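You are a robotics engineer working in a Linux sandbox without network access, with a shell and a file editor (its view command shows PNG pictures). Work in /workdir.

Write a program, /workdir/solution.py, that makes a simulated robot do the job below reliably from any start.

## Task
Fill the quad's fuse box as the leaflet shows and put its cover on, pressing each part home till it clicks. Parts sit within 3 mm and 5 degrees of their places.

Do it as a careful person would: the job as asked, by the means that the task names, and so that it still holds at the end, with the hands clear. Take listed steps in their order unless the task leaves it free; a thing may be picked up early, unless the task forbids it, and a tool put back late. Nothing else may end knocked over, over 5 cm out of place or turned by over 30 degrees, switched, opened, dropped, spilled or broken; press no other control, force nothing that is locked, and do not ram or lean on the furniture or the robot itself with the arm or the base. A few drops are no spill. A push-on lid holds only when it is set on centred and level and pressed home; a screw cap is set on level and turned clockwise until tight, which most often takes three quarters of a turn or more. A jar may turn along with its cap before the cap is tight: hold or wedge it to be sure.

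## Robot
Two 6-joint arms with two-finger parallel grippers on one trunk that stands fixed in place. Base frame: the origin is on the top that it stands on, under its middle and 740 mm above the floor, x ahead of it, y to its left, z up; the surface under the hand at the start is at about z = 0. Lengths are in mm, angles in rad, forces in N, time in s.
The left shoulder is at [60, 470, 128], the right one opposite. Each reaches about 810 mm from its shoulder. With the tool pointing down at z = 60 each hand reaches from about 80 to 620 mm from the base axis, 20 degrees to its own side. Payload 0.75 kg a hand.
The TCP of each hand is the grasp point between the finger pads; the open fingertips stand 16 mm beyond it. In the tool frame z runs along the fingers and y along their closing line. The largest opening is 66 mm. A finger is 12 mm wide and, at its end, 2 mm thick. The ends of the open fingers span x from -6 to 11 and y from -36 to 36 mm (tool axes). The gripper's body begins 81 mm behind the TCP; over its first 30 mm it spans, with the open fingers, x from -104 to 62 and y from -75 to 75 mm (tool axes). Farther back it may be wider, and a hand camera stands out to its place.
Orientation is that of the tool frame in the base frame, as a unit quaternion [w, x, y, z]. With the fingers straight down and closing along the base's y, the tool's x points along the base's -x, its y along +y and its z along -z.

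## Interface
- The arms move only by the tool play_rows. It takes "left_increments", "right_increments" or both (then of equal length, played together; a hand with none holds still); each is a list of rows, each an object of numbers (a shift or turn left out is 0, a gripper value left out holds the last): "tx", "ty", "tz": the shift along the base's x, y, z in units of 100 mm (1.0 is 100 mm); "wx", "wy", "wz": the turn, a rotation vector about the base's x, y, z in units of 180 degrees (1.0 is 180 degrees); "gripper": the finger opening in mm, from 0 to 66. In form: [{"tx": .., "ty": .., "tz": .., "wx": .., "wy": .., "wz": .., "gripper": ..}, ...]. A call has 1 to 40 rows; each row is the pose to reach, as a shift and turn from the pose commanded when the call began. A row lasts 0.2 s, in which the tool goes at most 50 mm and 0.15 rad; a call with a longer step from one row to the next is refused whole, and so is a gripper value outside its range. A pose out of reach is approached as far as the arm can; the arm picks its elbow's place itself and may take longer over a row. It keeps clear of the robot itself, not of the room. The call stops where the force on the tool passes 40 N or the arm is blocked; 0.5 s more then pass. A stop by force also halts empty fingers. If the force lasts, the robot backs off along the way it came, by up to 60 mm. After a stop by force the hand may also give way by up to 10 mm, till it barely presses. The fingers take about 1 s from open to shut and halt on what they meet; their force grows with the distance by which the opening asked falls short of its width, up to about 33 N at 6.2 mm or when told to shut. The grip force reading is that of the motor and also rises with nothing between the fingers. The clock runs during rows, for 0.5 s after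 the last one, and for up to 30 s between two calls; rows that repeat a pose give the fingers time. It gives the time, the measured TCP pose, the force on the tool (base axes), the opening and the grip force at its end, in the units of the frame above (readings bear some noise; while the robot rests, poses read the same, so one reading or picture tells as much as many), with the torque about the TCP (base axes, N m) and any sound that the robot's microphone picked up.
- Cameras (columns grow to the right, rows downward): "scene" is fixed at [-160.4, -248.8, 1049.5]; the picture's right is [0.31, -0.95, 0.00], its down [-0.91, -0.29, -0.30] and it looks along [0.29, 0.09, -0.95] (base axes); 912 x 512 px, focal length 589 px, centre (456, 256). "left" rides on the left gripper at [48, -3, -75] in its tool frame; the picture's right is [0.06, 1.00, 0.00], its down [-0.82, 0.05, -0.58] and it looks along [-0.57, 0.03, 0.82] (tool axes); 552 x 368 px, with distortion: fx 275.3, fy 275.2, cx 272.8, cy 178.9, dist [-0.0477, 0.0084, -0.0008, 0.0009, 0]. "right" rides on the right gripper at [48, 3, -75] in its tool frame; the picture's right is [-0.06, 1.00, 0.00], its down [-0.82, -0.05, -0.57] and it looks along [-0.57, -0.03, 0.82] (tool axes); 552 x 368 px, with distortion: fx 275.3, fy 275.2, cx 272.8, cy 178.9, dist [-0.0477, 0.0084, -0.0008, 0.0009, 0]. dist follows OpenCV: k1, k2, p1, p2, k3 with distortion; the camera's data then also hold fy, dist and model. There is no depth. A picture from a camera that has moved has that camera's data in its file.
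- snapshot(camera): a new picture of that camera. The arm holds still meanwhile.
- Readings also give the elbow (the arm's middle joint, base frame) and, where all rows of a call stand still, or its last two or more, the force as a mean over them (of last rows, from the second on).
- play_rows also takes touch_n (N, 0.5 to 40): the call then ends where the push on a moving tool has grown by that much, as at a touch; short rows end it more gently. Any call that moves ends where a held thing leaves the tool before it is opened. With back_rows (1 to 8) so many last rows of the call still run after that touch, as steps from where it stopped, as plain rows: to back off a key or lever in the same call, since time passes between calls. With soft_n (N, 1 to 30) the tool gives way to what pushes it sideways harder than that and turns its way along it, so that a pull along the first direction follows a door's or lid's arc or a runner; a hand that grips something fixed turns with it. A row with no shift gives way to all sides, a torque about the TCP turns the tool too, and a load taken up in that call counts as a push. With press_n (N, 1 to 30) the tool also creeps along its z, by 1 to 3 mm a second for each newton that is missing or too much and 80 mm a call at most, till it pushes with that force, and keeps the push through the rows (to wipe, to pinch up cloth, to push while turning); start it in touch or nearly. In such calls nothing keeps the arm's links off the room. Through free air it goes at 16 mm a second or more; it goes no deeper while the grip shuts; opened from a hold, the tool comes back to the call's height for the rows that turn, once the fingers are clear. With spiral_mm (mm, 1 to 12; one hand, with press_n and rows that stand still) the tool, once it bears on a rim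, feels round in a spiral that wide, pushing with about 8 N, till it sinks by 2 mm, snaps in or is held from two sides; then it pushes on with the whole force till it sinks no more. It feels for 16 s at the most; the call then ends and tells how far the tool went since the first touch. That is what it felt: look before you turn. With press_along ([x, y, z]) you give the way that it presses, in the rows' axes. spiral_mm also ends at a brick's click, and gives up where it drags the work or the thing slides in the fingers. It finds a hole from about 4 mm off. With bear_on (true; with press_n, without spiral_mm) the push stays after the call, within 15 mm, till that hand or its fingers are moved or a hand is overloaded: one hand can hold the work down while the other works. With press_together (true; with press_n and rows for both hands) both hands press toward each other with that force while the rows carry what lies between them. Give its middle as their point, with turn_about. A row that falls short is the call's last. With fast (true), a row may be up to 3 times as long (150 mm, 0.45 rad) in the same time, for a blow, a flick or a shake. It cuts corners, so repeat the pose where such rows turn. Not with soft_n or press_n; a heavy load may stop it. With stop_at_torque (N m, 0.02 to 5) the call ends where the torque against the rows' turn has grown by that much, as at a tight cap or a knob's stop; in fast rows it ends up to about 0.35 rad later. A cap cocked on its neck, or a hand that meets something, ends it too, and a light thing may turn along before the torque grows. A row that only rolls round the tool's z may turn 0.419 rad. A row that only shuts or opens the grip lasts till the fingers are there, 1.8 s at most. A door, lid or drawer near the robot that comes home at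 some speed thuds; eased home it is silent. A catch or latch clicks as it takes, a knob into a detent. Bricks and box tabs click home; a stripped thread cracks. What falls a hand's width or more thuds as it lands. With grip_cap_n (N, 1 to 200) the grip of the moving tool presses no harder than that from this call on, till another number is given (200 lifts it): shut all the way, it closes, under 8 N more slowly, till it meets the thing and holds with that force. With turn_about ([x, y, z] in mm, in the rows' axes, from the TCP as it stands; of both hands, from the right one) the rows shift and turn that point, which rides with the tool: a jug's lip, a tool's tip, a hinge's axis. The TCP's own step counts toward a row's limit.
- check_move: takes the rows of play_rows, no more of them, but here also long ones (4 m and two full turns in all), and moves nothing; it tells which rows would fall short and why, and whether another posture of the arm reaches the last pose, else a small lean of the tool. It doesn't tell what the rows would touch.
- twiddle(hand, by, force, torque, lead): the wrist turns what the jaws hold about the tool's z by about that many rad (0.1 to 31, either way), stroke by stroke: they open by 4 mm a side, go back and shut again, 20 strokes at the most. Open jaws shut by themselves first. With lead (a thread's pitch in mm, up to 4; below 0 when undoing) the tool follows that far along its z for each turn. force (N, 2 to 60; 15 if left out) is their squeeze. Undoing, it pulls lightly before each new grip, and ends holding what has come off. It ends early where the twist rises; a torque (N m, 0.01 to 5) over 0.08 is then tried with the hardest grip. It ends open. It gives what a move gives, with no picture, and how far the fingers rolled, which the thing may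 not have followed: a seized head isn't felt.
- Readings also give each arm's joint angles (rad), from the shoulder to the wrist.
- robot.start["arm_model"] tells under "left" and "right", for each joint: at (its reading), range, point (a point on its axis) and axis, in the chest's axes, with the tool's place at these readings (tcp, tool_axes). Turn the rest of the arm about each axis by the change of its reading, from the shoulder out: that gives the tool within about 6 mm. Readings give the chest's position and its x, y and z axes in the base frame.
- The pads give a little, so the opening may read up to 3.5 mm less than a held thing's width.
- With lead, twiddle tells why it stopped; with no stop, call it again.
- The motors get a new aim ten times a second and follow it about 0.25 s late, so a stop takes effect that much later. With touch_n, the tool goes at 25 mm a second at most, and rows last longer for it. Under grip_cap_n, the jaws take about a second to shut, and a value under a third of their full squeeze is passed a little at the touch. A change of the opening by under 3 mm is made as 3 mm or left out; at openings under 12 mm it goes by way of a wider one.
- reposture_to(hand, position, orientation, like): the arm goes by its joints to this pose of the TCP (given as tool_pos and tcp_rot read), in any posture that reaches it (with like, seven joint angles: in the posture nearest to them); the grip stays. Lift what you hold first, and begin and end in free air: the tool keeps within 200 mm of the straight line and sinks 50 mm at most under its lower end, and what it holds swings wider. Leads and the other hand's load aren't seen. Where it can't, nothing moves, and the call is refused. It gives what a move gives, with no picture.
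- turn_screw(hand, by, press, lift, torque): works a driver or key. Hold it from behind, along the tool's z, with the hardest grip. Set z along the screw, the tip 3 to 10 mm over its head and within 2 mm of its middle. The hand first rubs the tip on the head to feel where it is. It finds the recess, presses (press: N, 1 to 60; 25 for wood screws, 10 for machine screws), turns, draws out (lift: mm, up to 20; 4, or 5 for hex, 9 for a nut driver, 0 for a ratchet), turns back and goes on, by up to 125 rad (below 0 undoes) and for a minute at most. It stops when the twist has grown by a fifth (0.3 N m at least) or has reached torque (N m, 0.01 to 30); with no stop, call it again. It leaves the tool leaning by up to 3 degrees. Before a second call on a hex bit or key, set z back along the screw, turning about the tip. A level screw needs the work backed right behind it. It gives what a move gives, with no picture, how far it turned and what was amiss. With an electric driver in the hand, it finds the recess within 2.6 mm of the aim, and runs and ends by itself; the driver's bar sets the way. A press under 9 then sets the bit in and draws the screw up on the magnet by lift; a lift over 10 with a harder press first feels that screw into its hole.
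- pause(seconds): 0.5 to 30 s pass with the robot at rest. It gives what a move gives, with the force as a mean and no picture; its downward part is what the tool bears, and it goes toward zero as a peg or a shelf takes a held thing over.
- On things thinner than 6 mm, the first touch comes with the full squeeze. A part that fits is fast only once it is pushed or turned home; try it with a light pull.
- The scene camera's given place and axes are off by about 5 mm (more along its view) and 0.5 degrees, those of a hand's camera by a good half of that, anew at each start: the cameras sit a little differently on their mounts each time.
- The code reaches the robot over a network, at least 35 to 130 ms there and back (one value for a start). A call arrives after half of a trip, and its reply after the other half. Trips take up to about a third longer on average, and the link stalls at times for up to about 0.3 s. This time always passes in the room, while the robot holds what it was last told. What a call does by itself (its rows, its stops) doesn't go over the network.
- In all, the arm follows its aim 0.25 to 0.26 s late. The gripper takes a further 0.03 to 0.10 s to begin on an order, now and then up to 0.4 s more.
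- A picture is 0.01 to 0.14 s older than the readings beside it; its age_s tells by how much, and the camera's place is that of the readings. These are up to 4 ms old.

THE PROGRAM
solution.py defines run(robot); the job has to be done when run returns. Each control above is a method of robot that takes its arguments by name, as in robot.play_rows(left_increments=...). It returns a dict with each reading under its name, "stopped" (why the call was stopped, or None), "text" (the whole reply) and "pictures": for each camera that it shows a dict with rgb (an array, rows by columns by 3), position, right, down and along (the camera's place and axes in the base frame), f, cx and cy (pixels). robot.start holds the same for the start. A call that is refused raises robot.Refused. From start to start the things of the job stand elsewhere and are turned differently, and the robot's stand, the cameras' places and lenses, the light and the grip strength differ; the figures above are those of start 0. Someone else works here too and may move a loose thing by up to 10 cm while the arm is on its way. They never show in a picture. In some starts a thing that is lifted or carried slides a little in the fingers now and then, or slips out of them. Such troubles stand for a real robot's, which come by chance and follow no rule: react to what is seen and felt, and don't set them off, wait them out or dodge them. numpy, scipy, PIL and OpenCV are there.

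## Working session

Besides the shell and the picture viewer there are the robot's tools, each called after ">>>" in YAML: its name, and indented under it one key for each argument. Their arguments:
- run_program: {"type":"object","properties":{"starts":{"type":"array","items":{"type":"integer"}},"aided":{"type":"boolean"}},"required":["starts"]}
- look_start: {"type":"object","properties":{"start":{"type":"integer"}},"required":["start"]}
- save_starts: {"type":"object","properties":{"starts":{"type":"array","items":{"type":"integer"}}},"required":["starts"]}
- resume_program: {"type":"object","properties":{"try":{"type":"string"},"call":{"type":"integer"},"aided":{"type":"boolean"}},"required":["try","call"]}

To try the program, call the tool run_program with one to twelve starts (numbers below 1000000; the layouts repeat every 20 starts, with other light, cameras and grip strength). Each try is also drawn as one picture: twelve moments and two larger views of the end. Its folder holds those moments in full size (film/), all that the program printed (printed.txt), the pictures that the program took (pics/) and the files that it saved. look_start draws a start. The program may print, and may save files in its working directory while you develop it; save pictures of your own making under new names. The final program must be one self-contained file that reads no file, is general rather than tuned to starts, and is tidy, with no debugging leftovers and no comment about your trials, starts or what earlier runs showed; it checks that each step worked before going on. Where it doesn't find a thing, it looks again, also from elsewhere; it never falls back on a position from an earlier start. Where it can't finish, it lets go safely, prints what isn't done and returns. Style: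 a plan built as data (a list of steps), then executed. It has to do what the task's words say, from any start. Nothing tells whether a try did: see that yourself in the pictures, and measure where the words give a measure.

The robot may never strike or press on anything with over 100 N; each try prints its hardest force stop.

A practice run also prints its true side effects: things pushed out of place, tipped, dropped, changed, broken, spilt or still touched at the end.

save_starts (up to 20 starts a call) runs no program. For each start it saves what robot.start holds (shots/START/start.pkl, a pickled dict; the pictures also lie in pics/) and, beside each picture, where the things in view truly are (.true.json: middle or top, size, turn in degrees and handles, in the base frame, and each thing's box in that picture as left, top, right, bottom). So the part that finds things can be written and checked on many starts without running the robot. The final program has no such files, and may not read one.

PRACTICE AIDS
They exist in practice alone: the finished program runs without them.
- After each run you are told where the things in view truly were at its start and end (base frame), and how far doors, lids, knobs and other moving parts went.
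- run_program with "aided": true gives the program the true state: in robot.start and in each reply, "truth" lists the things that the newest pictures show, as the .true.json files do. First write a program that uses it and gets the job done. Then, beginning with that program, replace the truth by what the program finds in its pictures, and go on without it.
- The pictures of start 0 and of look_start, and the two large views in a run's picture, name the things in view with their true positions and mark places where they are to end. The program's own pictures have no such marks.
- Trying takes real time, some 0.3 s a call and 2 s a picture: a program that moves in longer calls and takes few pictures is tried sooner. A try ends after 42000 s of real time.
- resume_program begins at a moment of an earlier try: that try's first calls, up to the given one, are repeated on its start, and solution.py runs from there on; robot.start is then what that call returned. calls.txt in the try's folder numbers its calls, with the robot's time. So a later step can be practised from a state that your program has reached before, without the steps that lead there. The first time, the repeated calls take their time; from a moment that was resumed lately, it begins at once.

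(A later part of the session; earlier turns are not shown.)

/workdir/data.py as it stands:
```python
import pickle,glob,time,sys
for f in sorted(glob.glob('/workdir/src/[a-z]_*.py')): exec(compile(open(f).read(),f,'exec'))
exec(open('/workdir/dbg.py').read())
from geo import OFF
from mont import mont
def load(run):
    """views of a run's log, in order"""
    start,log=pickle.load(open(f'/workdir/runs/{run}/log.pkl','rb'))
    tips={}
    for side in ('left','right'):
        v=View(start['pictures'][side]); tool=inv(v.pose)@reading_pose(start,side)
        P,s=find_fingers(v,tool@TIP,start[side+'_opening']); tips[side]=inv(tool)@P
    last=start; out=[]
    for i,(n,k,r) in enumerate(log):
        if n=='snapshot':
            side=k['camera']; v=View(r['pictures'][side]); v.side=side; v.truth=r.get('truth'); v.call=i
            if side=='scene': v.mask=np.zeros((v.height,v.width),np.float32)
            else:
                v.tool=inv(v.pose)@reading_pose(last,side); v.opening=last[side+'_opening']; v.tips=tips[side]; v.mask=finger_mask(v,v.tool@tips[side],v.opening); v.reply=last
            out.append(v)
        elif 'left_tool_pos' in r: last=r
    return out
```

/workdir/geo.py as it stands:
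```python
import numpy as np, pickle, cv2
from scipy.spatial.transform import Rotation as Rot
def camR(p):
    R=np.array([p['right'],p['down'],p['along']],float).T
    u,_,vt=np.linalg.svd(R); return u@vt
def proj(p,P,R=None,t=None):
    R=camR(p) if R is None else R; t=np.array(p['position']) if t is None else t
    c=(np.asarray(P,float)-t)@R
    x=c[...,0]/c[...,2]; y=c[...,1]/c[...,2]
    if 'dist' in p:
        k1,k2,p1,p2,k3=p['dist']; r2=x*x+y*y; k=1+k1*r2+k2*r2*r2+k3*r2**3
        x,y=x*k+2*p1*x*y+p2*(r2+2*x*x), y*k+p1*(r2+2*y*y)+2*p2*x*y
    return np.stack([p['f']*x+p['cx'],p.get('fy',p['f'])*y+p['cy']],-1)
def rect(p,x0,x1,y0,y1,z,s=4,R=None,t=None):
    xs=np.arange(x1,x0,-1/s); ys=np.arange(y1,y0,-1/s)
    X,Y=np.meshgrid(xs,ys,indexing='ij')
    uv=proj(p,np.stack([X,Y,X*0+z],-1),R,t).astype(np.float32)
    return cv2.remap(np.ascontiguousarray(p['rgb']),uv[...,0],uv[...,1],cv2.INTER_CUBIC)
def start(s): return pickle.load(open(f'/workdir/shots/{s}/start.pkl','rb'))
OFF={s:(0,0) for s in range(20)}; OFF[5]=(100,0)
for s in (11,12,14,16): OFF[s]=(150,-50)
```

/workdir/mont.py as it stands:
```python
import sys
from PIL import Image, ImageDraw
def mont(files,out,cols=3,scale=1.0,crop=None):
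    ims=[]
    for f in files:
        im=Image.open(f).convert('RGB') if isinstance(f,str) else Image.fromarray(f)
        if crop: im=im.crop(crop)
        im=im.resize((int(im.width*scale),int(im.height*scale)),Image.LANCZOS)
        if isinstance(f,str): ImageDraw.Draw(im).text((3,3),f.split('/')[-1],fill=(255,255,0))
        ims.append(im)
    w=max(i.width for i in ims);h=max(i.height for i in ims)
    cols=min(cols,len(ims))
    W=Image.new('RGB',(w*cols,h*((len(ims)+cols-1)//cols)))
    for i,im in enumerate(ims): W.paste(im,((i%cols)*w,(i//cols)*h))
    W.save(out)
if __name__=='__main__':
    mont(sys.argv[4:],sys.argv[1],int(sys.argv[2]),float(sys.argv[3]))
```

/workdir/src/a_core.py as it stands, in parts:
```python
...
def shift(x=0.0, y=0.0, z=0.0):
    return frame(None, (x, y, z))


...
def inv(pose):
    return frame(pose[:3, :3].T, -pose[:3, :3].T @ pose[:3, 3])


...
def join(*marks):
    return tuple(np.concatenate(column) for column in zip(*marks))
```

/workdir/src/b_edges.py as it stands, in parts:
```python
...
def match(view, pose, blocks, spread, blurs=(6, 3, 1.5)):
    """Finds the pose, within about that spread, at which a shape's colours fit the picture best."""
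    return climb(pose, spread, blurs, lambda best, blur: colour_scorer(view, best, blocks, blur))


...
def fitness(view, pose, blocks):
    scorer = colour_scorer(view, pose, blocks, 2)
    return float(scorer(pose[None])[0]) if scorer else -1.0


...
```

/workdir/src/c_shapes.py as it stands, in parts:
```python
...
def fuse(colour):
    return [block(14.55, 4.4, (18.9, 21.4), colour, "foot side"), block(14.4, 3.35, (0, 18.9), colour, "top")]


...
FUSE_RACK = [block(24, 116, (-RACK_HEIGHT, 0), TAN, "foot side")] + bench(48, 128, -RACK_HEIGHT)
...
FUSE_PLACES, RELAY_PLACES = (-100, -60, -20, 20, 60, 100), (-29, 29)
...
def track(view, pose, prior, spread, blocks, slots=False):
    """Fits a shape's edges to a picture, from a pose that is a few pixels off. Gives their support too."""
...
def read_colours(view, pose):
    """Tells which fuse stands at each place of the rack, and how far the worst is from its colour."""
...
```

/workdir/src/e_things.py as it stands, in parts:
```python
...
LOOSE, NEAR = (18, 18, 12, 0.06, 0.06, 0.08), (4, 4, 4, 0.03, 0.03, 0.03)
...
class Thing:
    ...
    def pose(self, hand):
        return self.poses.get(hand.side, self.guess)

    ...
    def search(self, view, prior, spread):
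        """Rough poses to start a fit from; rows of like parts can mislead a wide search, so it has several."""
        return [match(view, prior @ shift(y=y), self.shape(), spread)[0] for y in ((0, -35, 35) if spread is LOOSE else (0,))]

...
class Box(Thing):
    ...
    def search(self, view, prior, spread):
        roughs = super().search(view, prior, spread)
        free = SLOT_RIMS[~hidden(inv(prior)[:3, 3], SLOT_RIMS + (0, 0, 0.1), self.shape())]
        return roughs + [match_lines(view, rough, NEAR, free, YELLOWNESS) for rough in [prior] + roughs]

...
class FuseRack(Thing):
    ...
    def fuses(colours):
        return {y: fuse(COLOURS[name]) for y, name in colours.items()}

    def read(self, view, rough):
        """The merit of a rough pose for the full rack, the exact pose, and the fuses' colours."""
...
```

View /workdir/v/a.png

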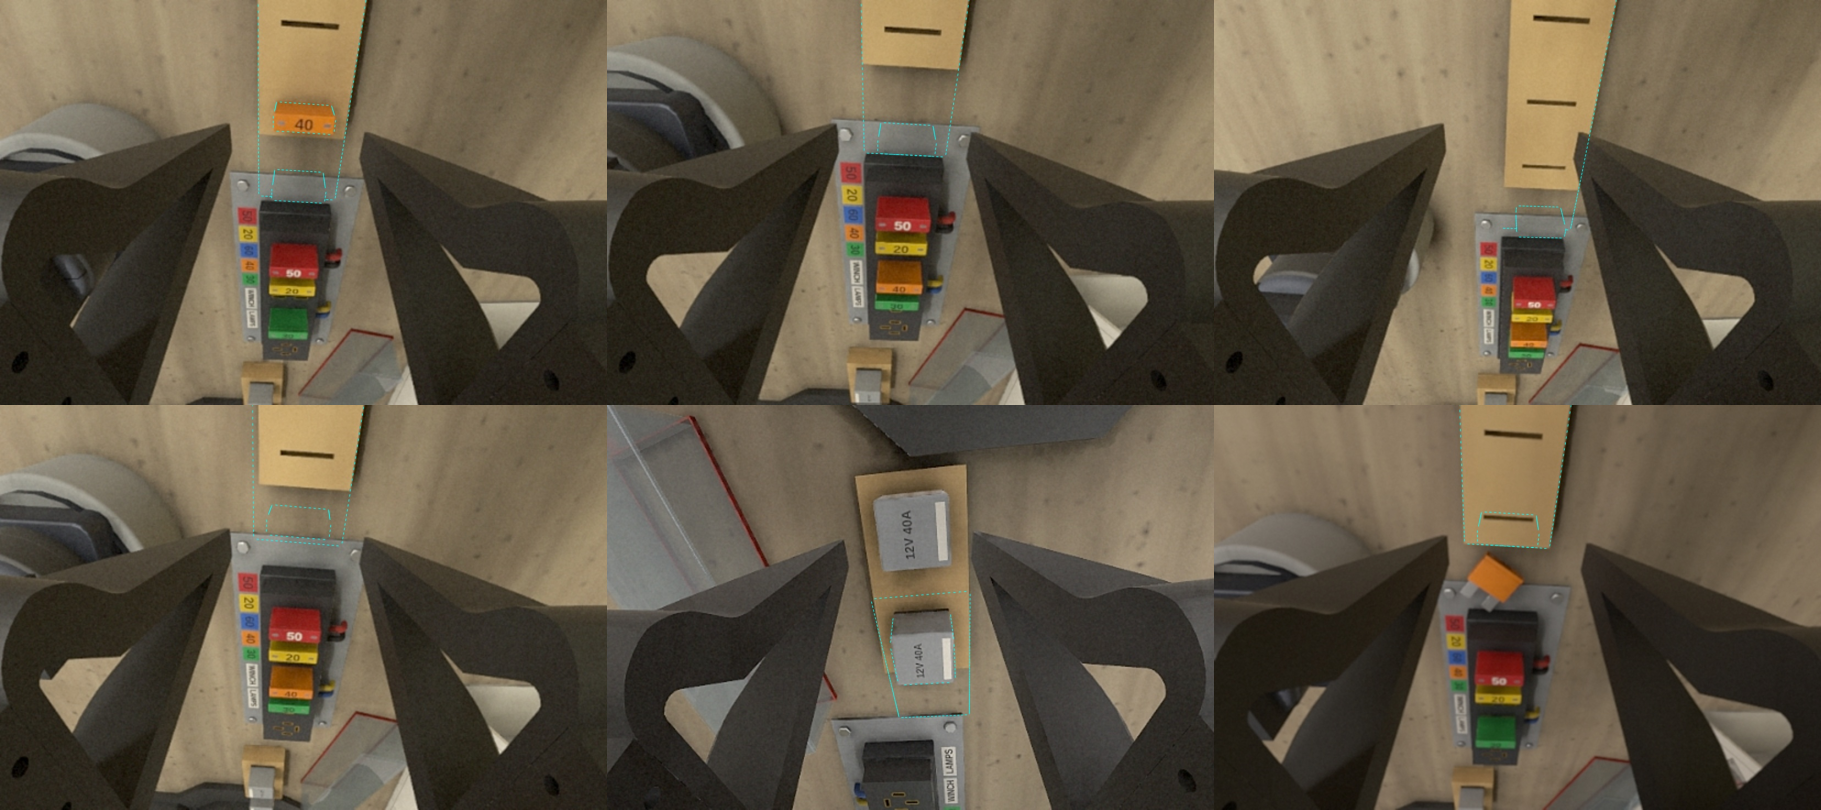

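```bash
cd /workdir && head -14 runs/031_start1006/notes.txt | cut -c1-260; grep -h " colours {" runs/0{23,25,28,31}_*/notes.txt | sed 's/.*}//' | cut -c1-110; python - <<'E'
exec(open('data.py').read())
import re
n=int(re.search(r'(\d+) colours',open('runs/031_start1006/notes.txt').read()).group(1))
vs=load('031_start1006'); v=[v for v in vs if v.call==n-1][0]
mont([v.rgb.astype(np.uint8),vs[0].rgb.astype(np.uint8)],'v/a.png',2,1)
E
```

```text
3 survey fuse box None None [(0.89, 122, -110)]
3 survey fuse rack None None []
5 survey fuse rack left (220, 250, 15) [(0.56, 126, 129)]
8 survey fuse rack right (220, 250, 15) [(0.68, 125, 93), (0.65, 126, 42)]
11 survey fuse rack left (220, 50, 0) []
14 survey fuse rack right (220, 50, 0) [(0.62, 117, 82), (0.59, 105, -1), (0.66, 118, 120)]
17 survey fuse rack left (300, 450, 15) [(0.61, 117, 32), (0.59, 113, -11)]
17 survey relay rack None None []
17 survey relay rack left (220, 250, 15) []
17 survey relay rack right (220, 250, 15) [(0.81, 79, -298)]
21 colours {-100: 'blue', -60: 'orange', -20: 'yellow', 20: 'red', 60: 'white', 100: 'green'} 1.2 [ 7. 40. -2.] [np.float32(1.19), np.float32(1.19), np.float32(1.18), np.float32(0.9), np.float32(1.15), np.float32(0.92), np.float32(1.15), np.float32(1.2), -1.0,
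25 see fuse box m 2.68 w 18 sl 18/18 [ 3.4 10.9 -1.8 0.2 0.5 -1.5]
28 see fuse rack m 1.53 w 4 sl 0/0 [ 2.9 -0.8 0.1 0. -0.4 -0. ]
31 see fuse rack m 1.58 w 4 sl 0/0 [-0. 0.2 -0.2 -0.4 0. 0. ]
 1.43 [-7. 10. -4.]
 1.43 [-5. 4. -4.]
 1.44 [-5. 0. -4.]
 1.47 [-2. 18. 2.]
 0.87 [-3. 13. -2.]
 1.45 [-11. 5. 0.]
 1.61 [-3. -6. -7.]
 1.54 [ 5. 44. -2.]
 1.68 [24. 2. -0.]
 1.48 [-11. 26. 8.]
 1.4 [ 4. 5. -6.]
 1.06 [ 4. 38. -4.]
 0.75 [-16. 48. -7.]
 0.93 [-14. 10. -6.]
 0.78 [-14. 8. -8.]
 1.05 [-16. 45. -4.]
 0.94 [-16. 46. -3.]
 1.03 [-16. 43. -3.]
 1.0 [-15. 48. -5.]
 1.46 [-2. 38. -5.]
 1.5 [-6. 4. -3.] [np.float32(1.0), np.float32(0.93), np.float32(0.85), np.float32(0.98), np.float32(1.49), np
 1.66 [-10. 60. 4.] [np.float32(0.25), np.float32(0.48), np.float32(0.47), np.float32(0.94), np.float32(0.85),
 1.57 [-1. -6. -5.] [np.float32(0.31), np.float32(0.97), np.float32(0.85), np.float32(1.48), np.float32(1.57),
 1.09 [ 3. 39. -4.] [np.float32(1.0), np.float32(1.07), np.float32(1.03), np.float32(1.01), np.float32(1.04), 
 1.54 [ 4. 79. -4.] [np.float32(1.05), np.float32(0.44), np.float32(1.05), np.float32(0.74), np.float32(0.88),
 1.51 [-2. -8. 4.] [np.float32(0.1), np.float32(0.93), np.float32(0.94), np.float32(1.04), np.float32(1.49), n
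 1.47 [ 7. -9. 0.] [np.float32(0.96), np.float32(0.82), np.float32(0.89), np.float32(0.95), np.float32(1.47), 
 1.56 [2. 0. 3.] [np.float32(0.83), np.float32(0.83), np.float32(0.76), np.float32(0.8), np.float32(1.49), np.
 1.57 [-6. -2. -4.] [np.float32(0.55), np.float32(0.92), np.float32(0.91), np.float32(0.84), np.float32(1.57),
 1.54 [ 7. 36. 1.] [np.float32(0.88), np.float32(1.05), np.float32(0.79), np.float32(0.76), np.float32(1.09), 
 1.58 [ 9. -6. 0.] [np.float32(1.05), np.float32(1.18), np.float32(1.04), np.float32(1.06), np.float32(1.43), 
 1.43 [-12. 8. 2.] [np.float32(0.81), np.float32(0.71), np.float32(0.97), np.float32(0.67), np.float32(1.41), 
 1.67 [ 4. 30. 1.] [np.float32(0.93), np.float32(1.13), np.float32(1.06), np.float32(0.83), np.float32(0.76), 
 1.53 [24. 10. -1.] [np.float32(0.25), np.float32(0.38), np.float32(0.9), np.float32(0.9), np.float32(1.02), n
 1.42 [ 9. 23. -1.] [np.float32(0.62), np.float32(0.88), np.float32(0.8), np.float32(0.92), np.float32(0.81), 
 1.55 [-13. -6. 2.] [np.float32(0.93), np.float32(0.86), np.float32(0.91), np.float32(1.55), np.float32(1.32),
 1.51 [-30. 12. -2.] [np.float32(1.19), np.float32(1.03), np.float32(1.05), np.float32(1.01), np.float32(1.51)
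 1.52 [-5. 3. 1.] [np.float32(0.85), np.float32(1.26), np.float32(0.76), np.float32(0.8), np.float32(1.46), np
 1.41 [-7. -6. 1.] [np.float32(0.69), np.float32(0.71), np.float32(0.64), np.float32(0.97), np.float32(1.37), 
 1.7 [-9. -9. 7.] [np.float32(1.03), np.float32(1.0), np.float32(1.0), np.float32(1.0), np.float32(1.65), np.f
 1.35 [-6. -4. -4.] [np.float32(0.79), np.float32(0.77), np.float32(0.49), np.float32(0.72), np.float32(1.31),
 1.55 [23. 60. -3.] [np.float32(0.16), np.float32(1.05), np.float32(0.79), np.float32(0.74), np.float32(1.13),
 1.6 [-22. 54. -8.] [np.float32(0.35), np.float32(1.07), np.float32(1.1), np.float32(1.09), np.float32(0.85), 
 1.47 [-8. 11. -3.] [np.float32(0.75), np.float32(0.89), np.float32(0.93), np.float32(0.83), np.float32(1.39),
 1.4 [-3. 0. -2.] [np.float32(0.86), np.float32(0.85), np.float32(0.74), np.float32(1.07), np.float32(1.39), n
 1.44 [ 1. 19. 4.] [np.float32(0.85), np.float32(0.95), np.float32(1.19), np.float32(0.88), np.float32(0.92), 
 1.66 [-3. 59. 3.] [np.float32(0.41), np.float32(0.54), np.float32(0.79), np.float32(0.93), np.float32(0.94), 
 1.54 [-1. -5. -5.] [np.float32(1.12), np.float32(1.17), np.float32(0.78), np.float32(1.15), np.float32(1.49),
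 1.2 [ 7. 40. -2.] [np.float32(1.19), np.float32(1.19), np.float32(1.18), np.float32(0.9), np.float32(1.15), n
 1.65 [26. 0. 2.] [np.float32(0.2), np.float32(1.01), np.float32(0.91), np.float32(1.06), np.float32(1.65), np
 1.49 [-12. 26. 7.] [np.float32(0.93), np.float32(0.92), np.float32(1.11), np.float32(1.09), np.float32(1.11),
 1.43 [ 5. 6. -5.] [np.float32(0.93), np.float32(0.96), np.float32(1.06), np.float32(0.92), np.float32(1.08), 
 1.1 [-1. 39. -2.] [np.float32(1.06), np.float32(1.08), np.float32(1.08), np.float32(1.08), np.float32(1.09), 
 1.52 [ 2. 80. -3.] [np.float32(-0.29), -1.0, np.float32(0.07), np.float32(0.76), np.float32(0.75), np.float32
 1.58 [ 7. -9. 0.] [np.float32(0.98), np.float32(0.92), np.float32(0.75), np.float32(0.97), np.float32(1.58), 
 1.07 [-17. 44. -0.] [np.float32(0.44), np.float32(0.31), np.float32(1.06), np.float32(1.07), np.float32(1.01)
 1.38 [-19. 85. -0.] [np.float32(0.52), np.float32(0.22), np.float32(0.31), np.float32(0.86), np.float32(0.35)
```

View /workdir/v/a.png

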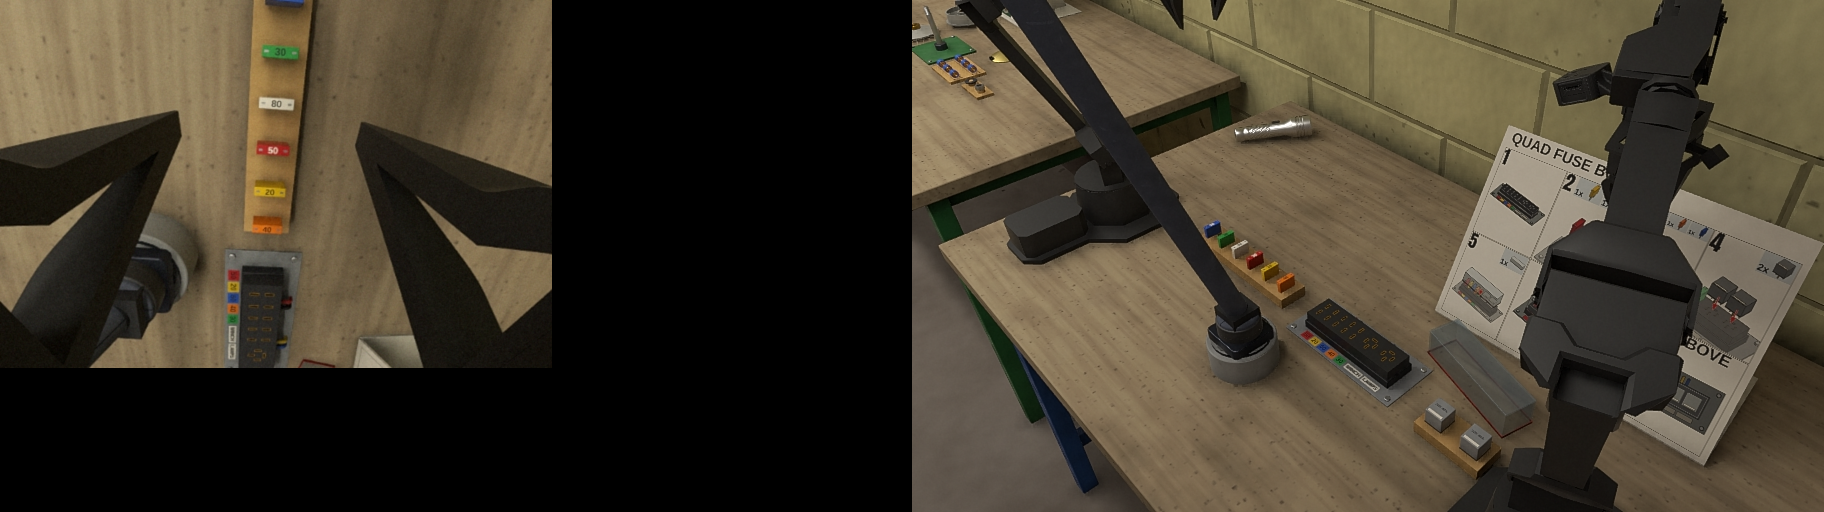

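```bash
cd /workdir && df -h . | tail -1; ls runs | cut -c1-3 | uniq -c | tr '\n' ' '; cat > s8.py <<'E'
exec(open('data.py').read())
import re
runs=sorted(sum([glob.glob(f"runs/{n}_*") for n in ('023','025','028','031')],[]))
for r in runs[int(sys.argv[1])::2]:
    try: N=pickle.load(open(r+'/notes.pkl','rb')); t=open(r+'/notes.txt').read(); vs={v.call+1:v for v in load(r[5:])}
    except Exception as e: continue
    sees=[n for n in N if n[1]=='see' and n[2]=='fuse rack']
    if not sees: continue
    W=sees[0][3]
    if r.endswith('031_start1006'): W=W@shift(y=40)
    for m in re.finditer(r'(\d+) colours \{',t):
        v=vs[int(m.group(1))]; rack=FuseRack('',FUSE_RACK,19,{y:fuse(None) for y in FUSE_PLACES}); out=[]
        for dy in (0,-40,40):
            rough=match(v,inv(v.pose)@W@shift(y=dy),rack.shape(),(10,6,8,.05,.05,.05))[0]
            colours,doubt=read_colours(v,rough)
            if colours is None: out.append('-'); continue
            shape=rack.shape(rack.fuses(colours)); pose,share=track(v,rough,rough,LOOSE,shape)
            out.append(f'{(inv(W)@v.pose@pose)[1,3]:4.0f}: {share:.2f} {fitness(v,pose,shape):.2f} {read_colours(v,pose)[1]:.2f}')
        print(r[6:8],r[-4:],' | '.join(out),flush=True)
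E
export OMP_NUM_THREADS=1; (python s8.py 0 > v/o0.txt & python s8.py 1 > v/o1.txt; wait); sort v/o0.txt v/o1.txt
```

```text
/dev/vda        252G   12G   70G  15% /
      1 002       2 003       1 004       1 005      12 006       2 007       1 008       1 009       2 010       1 011       1 012       1 013       1 014       1 015       6 016       8 017       8 018       6 019       1 020       2 021       3 022      12 023       1 024      10 025       1 026       6 027      12 028       8 029       4 030      12 031 23 1000    2: 0.98 0.92 0.50 |  -36: 0.73 0.74 0.80 | -
23 1002    3: 0.98 0.92 0.47 |  -36: 0.74 0.76 0.64 |   43: 0.86 0.89 0.61
23 1003    2: 0.98 0.88 0.54 |  -34: 0.64 0.56 0.77 | -
23 1005    4: 0.99 0.92 0.41 |  -33: 0.77 0.57 0.70 |   44: 0.88 0.89 0.64
23 1006    0: 0.99 0.89 0.39 |  -39: 0.82 0.76 0.75 | -
23 1007    6: 0.99 0.93 0.31 |  -33: 0.72 0.72 0.72 |   46: 0.88 0.88 0.56
23 1008   -2: 1.00 0.87 0.50 |  -39: 0.62 0.71 0.70 | -
23 1009    3: 0.98 0.91 0.45 |  -35: 0.75 0.69 0.49 |   43: 0.89 0.85 0.62
23 1012    5: 0.98 0.90 0.49 |  -33: 0.68 0.77 0.63 | -
25 1001    2: 0.97 0.92 0.42 |  -37: 0.75 0.78 0.57 |   42: 0.80 0.87 0.61
25 1004    3: 0.98 0.89 0.33 |  -35: 0.69 0.74 0.55 | -
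25 1005    4: 0.97 0.89 0.42 |  -35: 0.86 0.84 0.75 |   44: 0.82 0.85 0.65
25 1011    2: 0.98 0.93 0.45 |  -38: 0.83 0.86 0.96 |   42: 0.83 0.84 0.56
25 1011 - |  -37: 0.73 0.79 0.64 | -
25 1013   -1: 0.98 0.92 0.40 |  -39: 0.77 0.79 0.63 |   39: 0.81 0.83 0.62
25 1014    1: 0.96 0.92 0.45 |  -32: 0.65 0.76 0.58 |   41: 0.81 0.86 0.63
25 1015   -0: 0.98 0.92 0.42 |  -38: 0.77 0.77 0.69 |   40: 0.81 0.86 0.57
25 1016    0: 0.98 0.91 0.46 |  -38: 0.79 0.78 0.80 |   40: 0.83 0.84 0.60
25 1017    2: 0.99 0.91 0.46 |  -34: 0.70 0.73 0.63 | -
25 1018   -0: 0.99 0.90 0.34 |  -39: 0.78 0.78 0.69 |   40: 0.83 0.84 0.64
28 1020    1: 0.98 0.92 0.41 |  -37: 0.75 0.78 0.64 |   41: 0.82 0.83 0.60
28 1021    1: 0.98 0.89 0.27 |  -34: 0.66 0.78 0.48 |   41: 0.85 0.83 0.65
28 1022    3: 0.97 0.92 0.42 |  -35: 0.75 0.81 0.58 |   44: 0.83 0.86 0.64
28 1023    4: 0.97 0.87 0.52 |  -31: 0.58 0.77 0.63 |   44: 0.77 0.81 0.68
28 1024    2: 0.97 0.93 0.39 |  -36: 0.77 0.83 0.63 |   42: 0.81 0.88 0.55
28 1025    4: 0.98 0.89 0.32 |  -34: 0.78 0.76 0.76 |   44: 0.81 0.80 0.64
28 1026   -0: 0.99 0.88 0.57 |  -38: 0.77 0.75 0.78 |   40: 0.81 0.82 0.78
28 1027    7: 0.96 0.90 0.45 |  -31: 0.68 0.71 0.68 |   47: 0.80 0.84 0.58
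28 1028   -2: 0.99 0.91 0.29 |  -39: 0.81 0.76 0.52 |   38: 0.83 0.85 0.57
28 1029    4: 0.96 0.89 0.50 |  -35: 0.66 0.77 0.69 |   44: 0.81 0.82 0.67
28 1030    2: 0.96 0.88 0.41 |  -38: 0.81 0.78 0.49 | -
28 1031    2: 0.95 0.88 0.38 |  -36: 0.74 0.78 0.56 | -
31 1000    3: 0.96 0.90 0.39 |  -34: 0.74 0.79 0.55 |   44: 0.79 0.86 0.60
31 1002    3: 0.95 0.91 0.46 |  -37: 0.81 0.83 0.85 |   43: 0.78 0.83 0.63
31 1003    1: 0.98 0.87 0.56 |  -38: 0.66 0.79 0.72 |   42: 0.80 0.79 0.69
31 1004    3: 0.97 0.91 0.28 |  -35: 0.71 0.76 0.52 | -
31 1005    4: 0.97 0.89 0.43 |  -35: 0.81 0.81 0.74 |   44: 0.82 0.85 0.66
31 1006 - |  -39: 0.87 0.78 0.53 | -
31 1007    4: 0.98 0.92 0.30 |  -34: 0.81 0.78 0.65 |   44: 0.84 0.85 0.59
31 1008   -2: 0.98 0.88 0.52 |  -40: 0.73 0.77 0.58 |   39: 0.83 0.79 0.70
31 1009    4: 0.96 0.88 0.41 |  -35: 0.76 0.82 0.83 |   44: 0.81 0.80 0.64
31 1012    6: 0.98 0.91 0.46 |  -31: 0.69 0.73 0.63 |   46: 0.83 0.83 0.62
31 1012 - |  -35: 0.68 0.77 0.59 | -
31 1014    1: 0.96 0.91 0.42 |  -37: 0.79 0.81 0.68 |   41: 0.83 0.86 0.63
31 1017    6: 0.95 0.87 0.44 |  -31: 0.71 0.75 0.55 |   46: 0.82 0.82 0.64
31 1017 - |  -35: 0.86 0.76 0.63 | -
```

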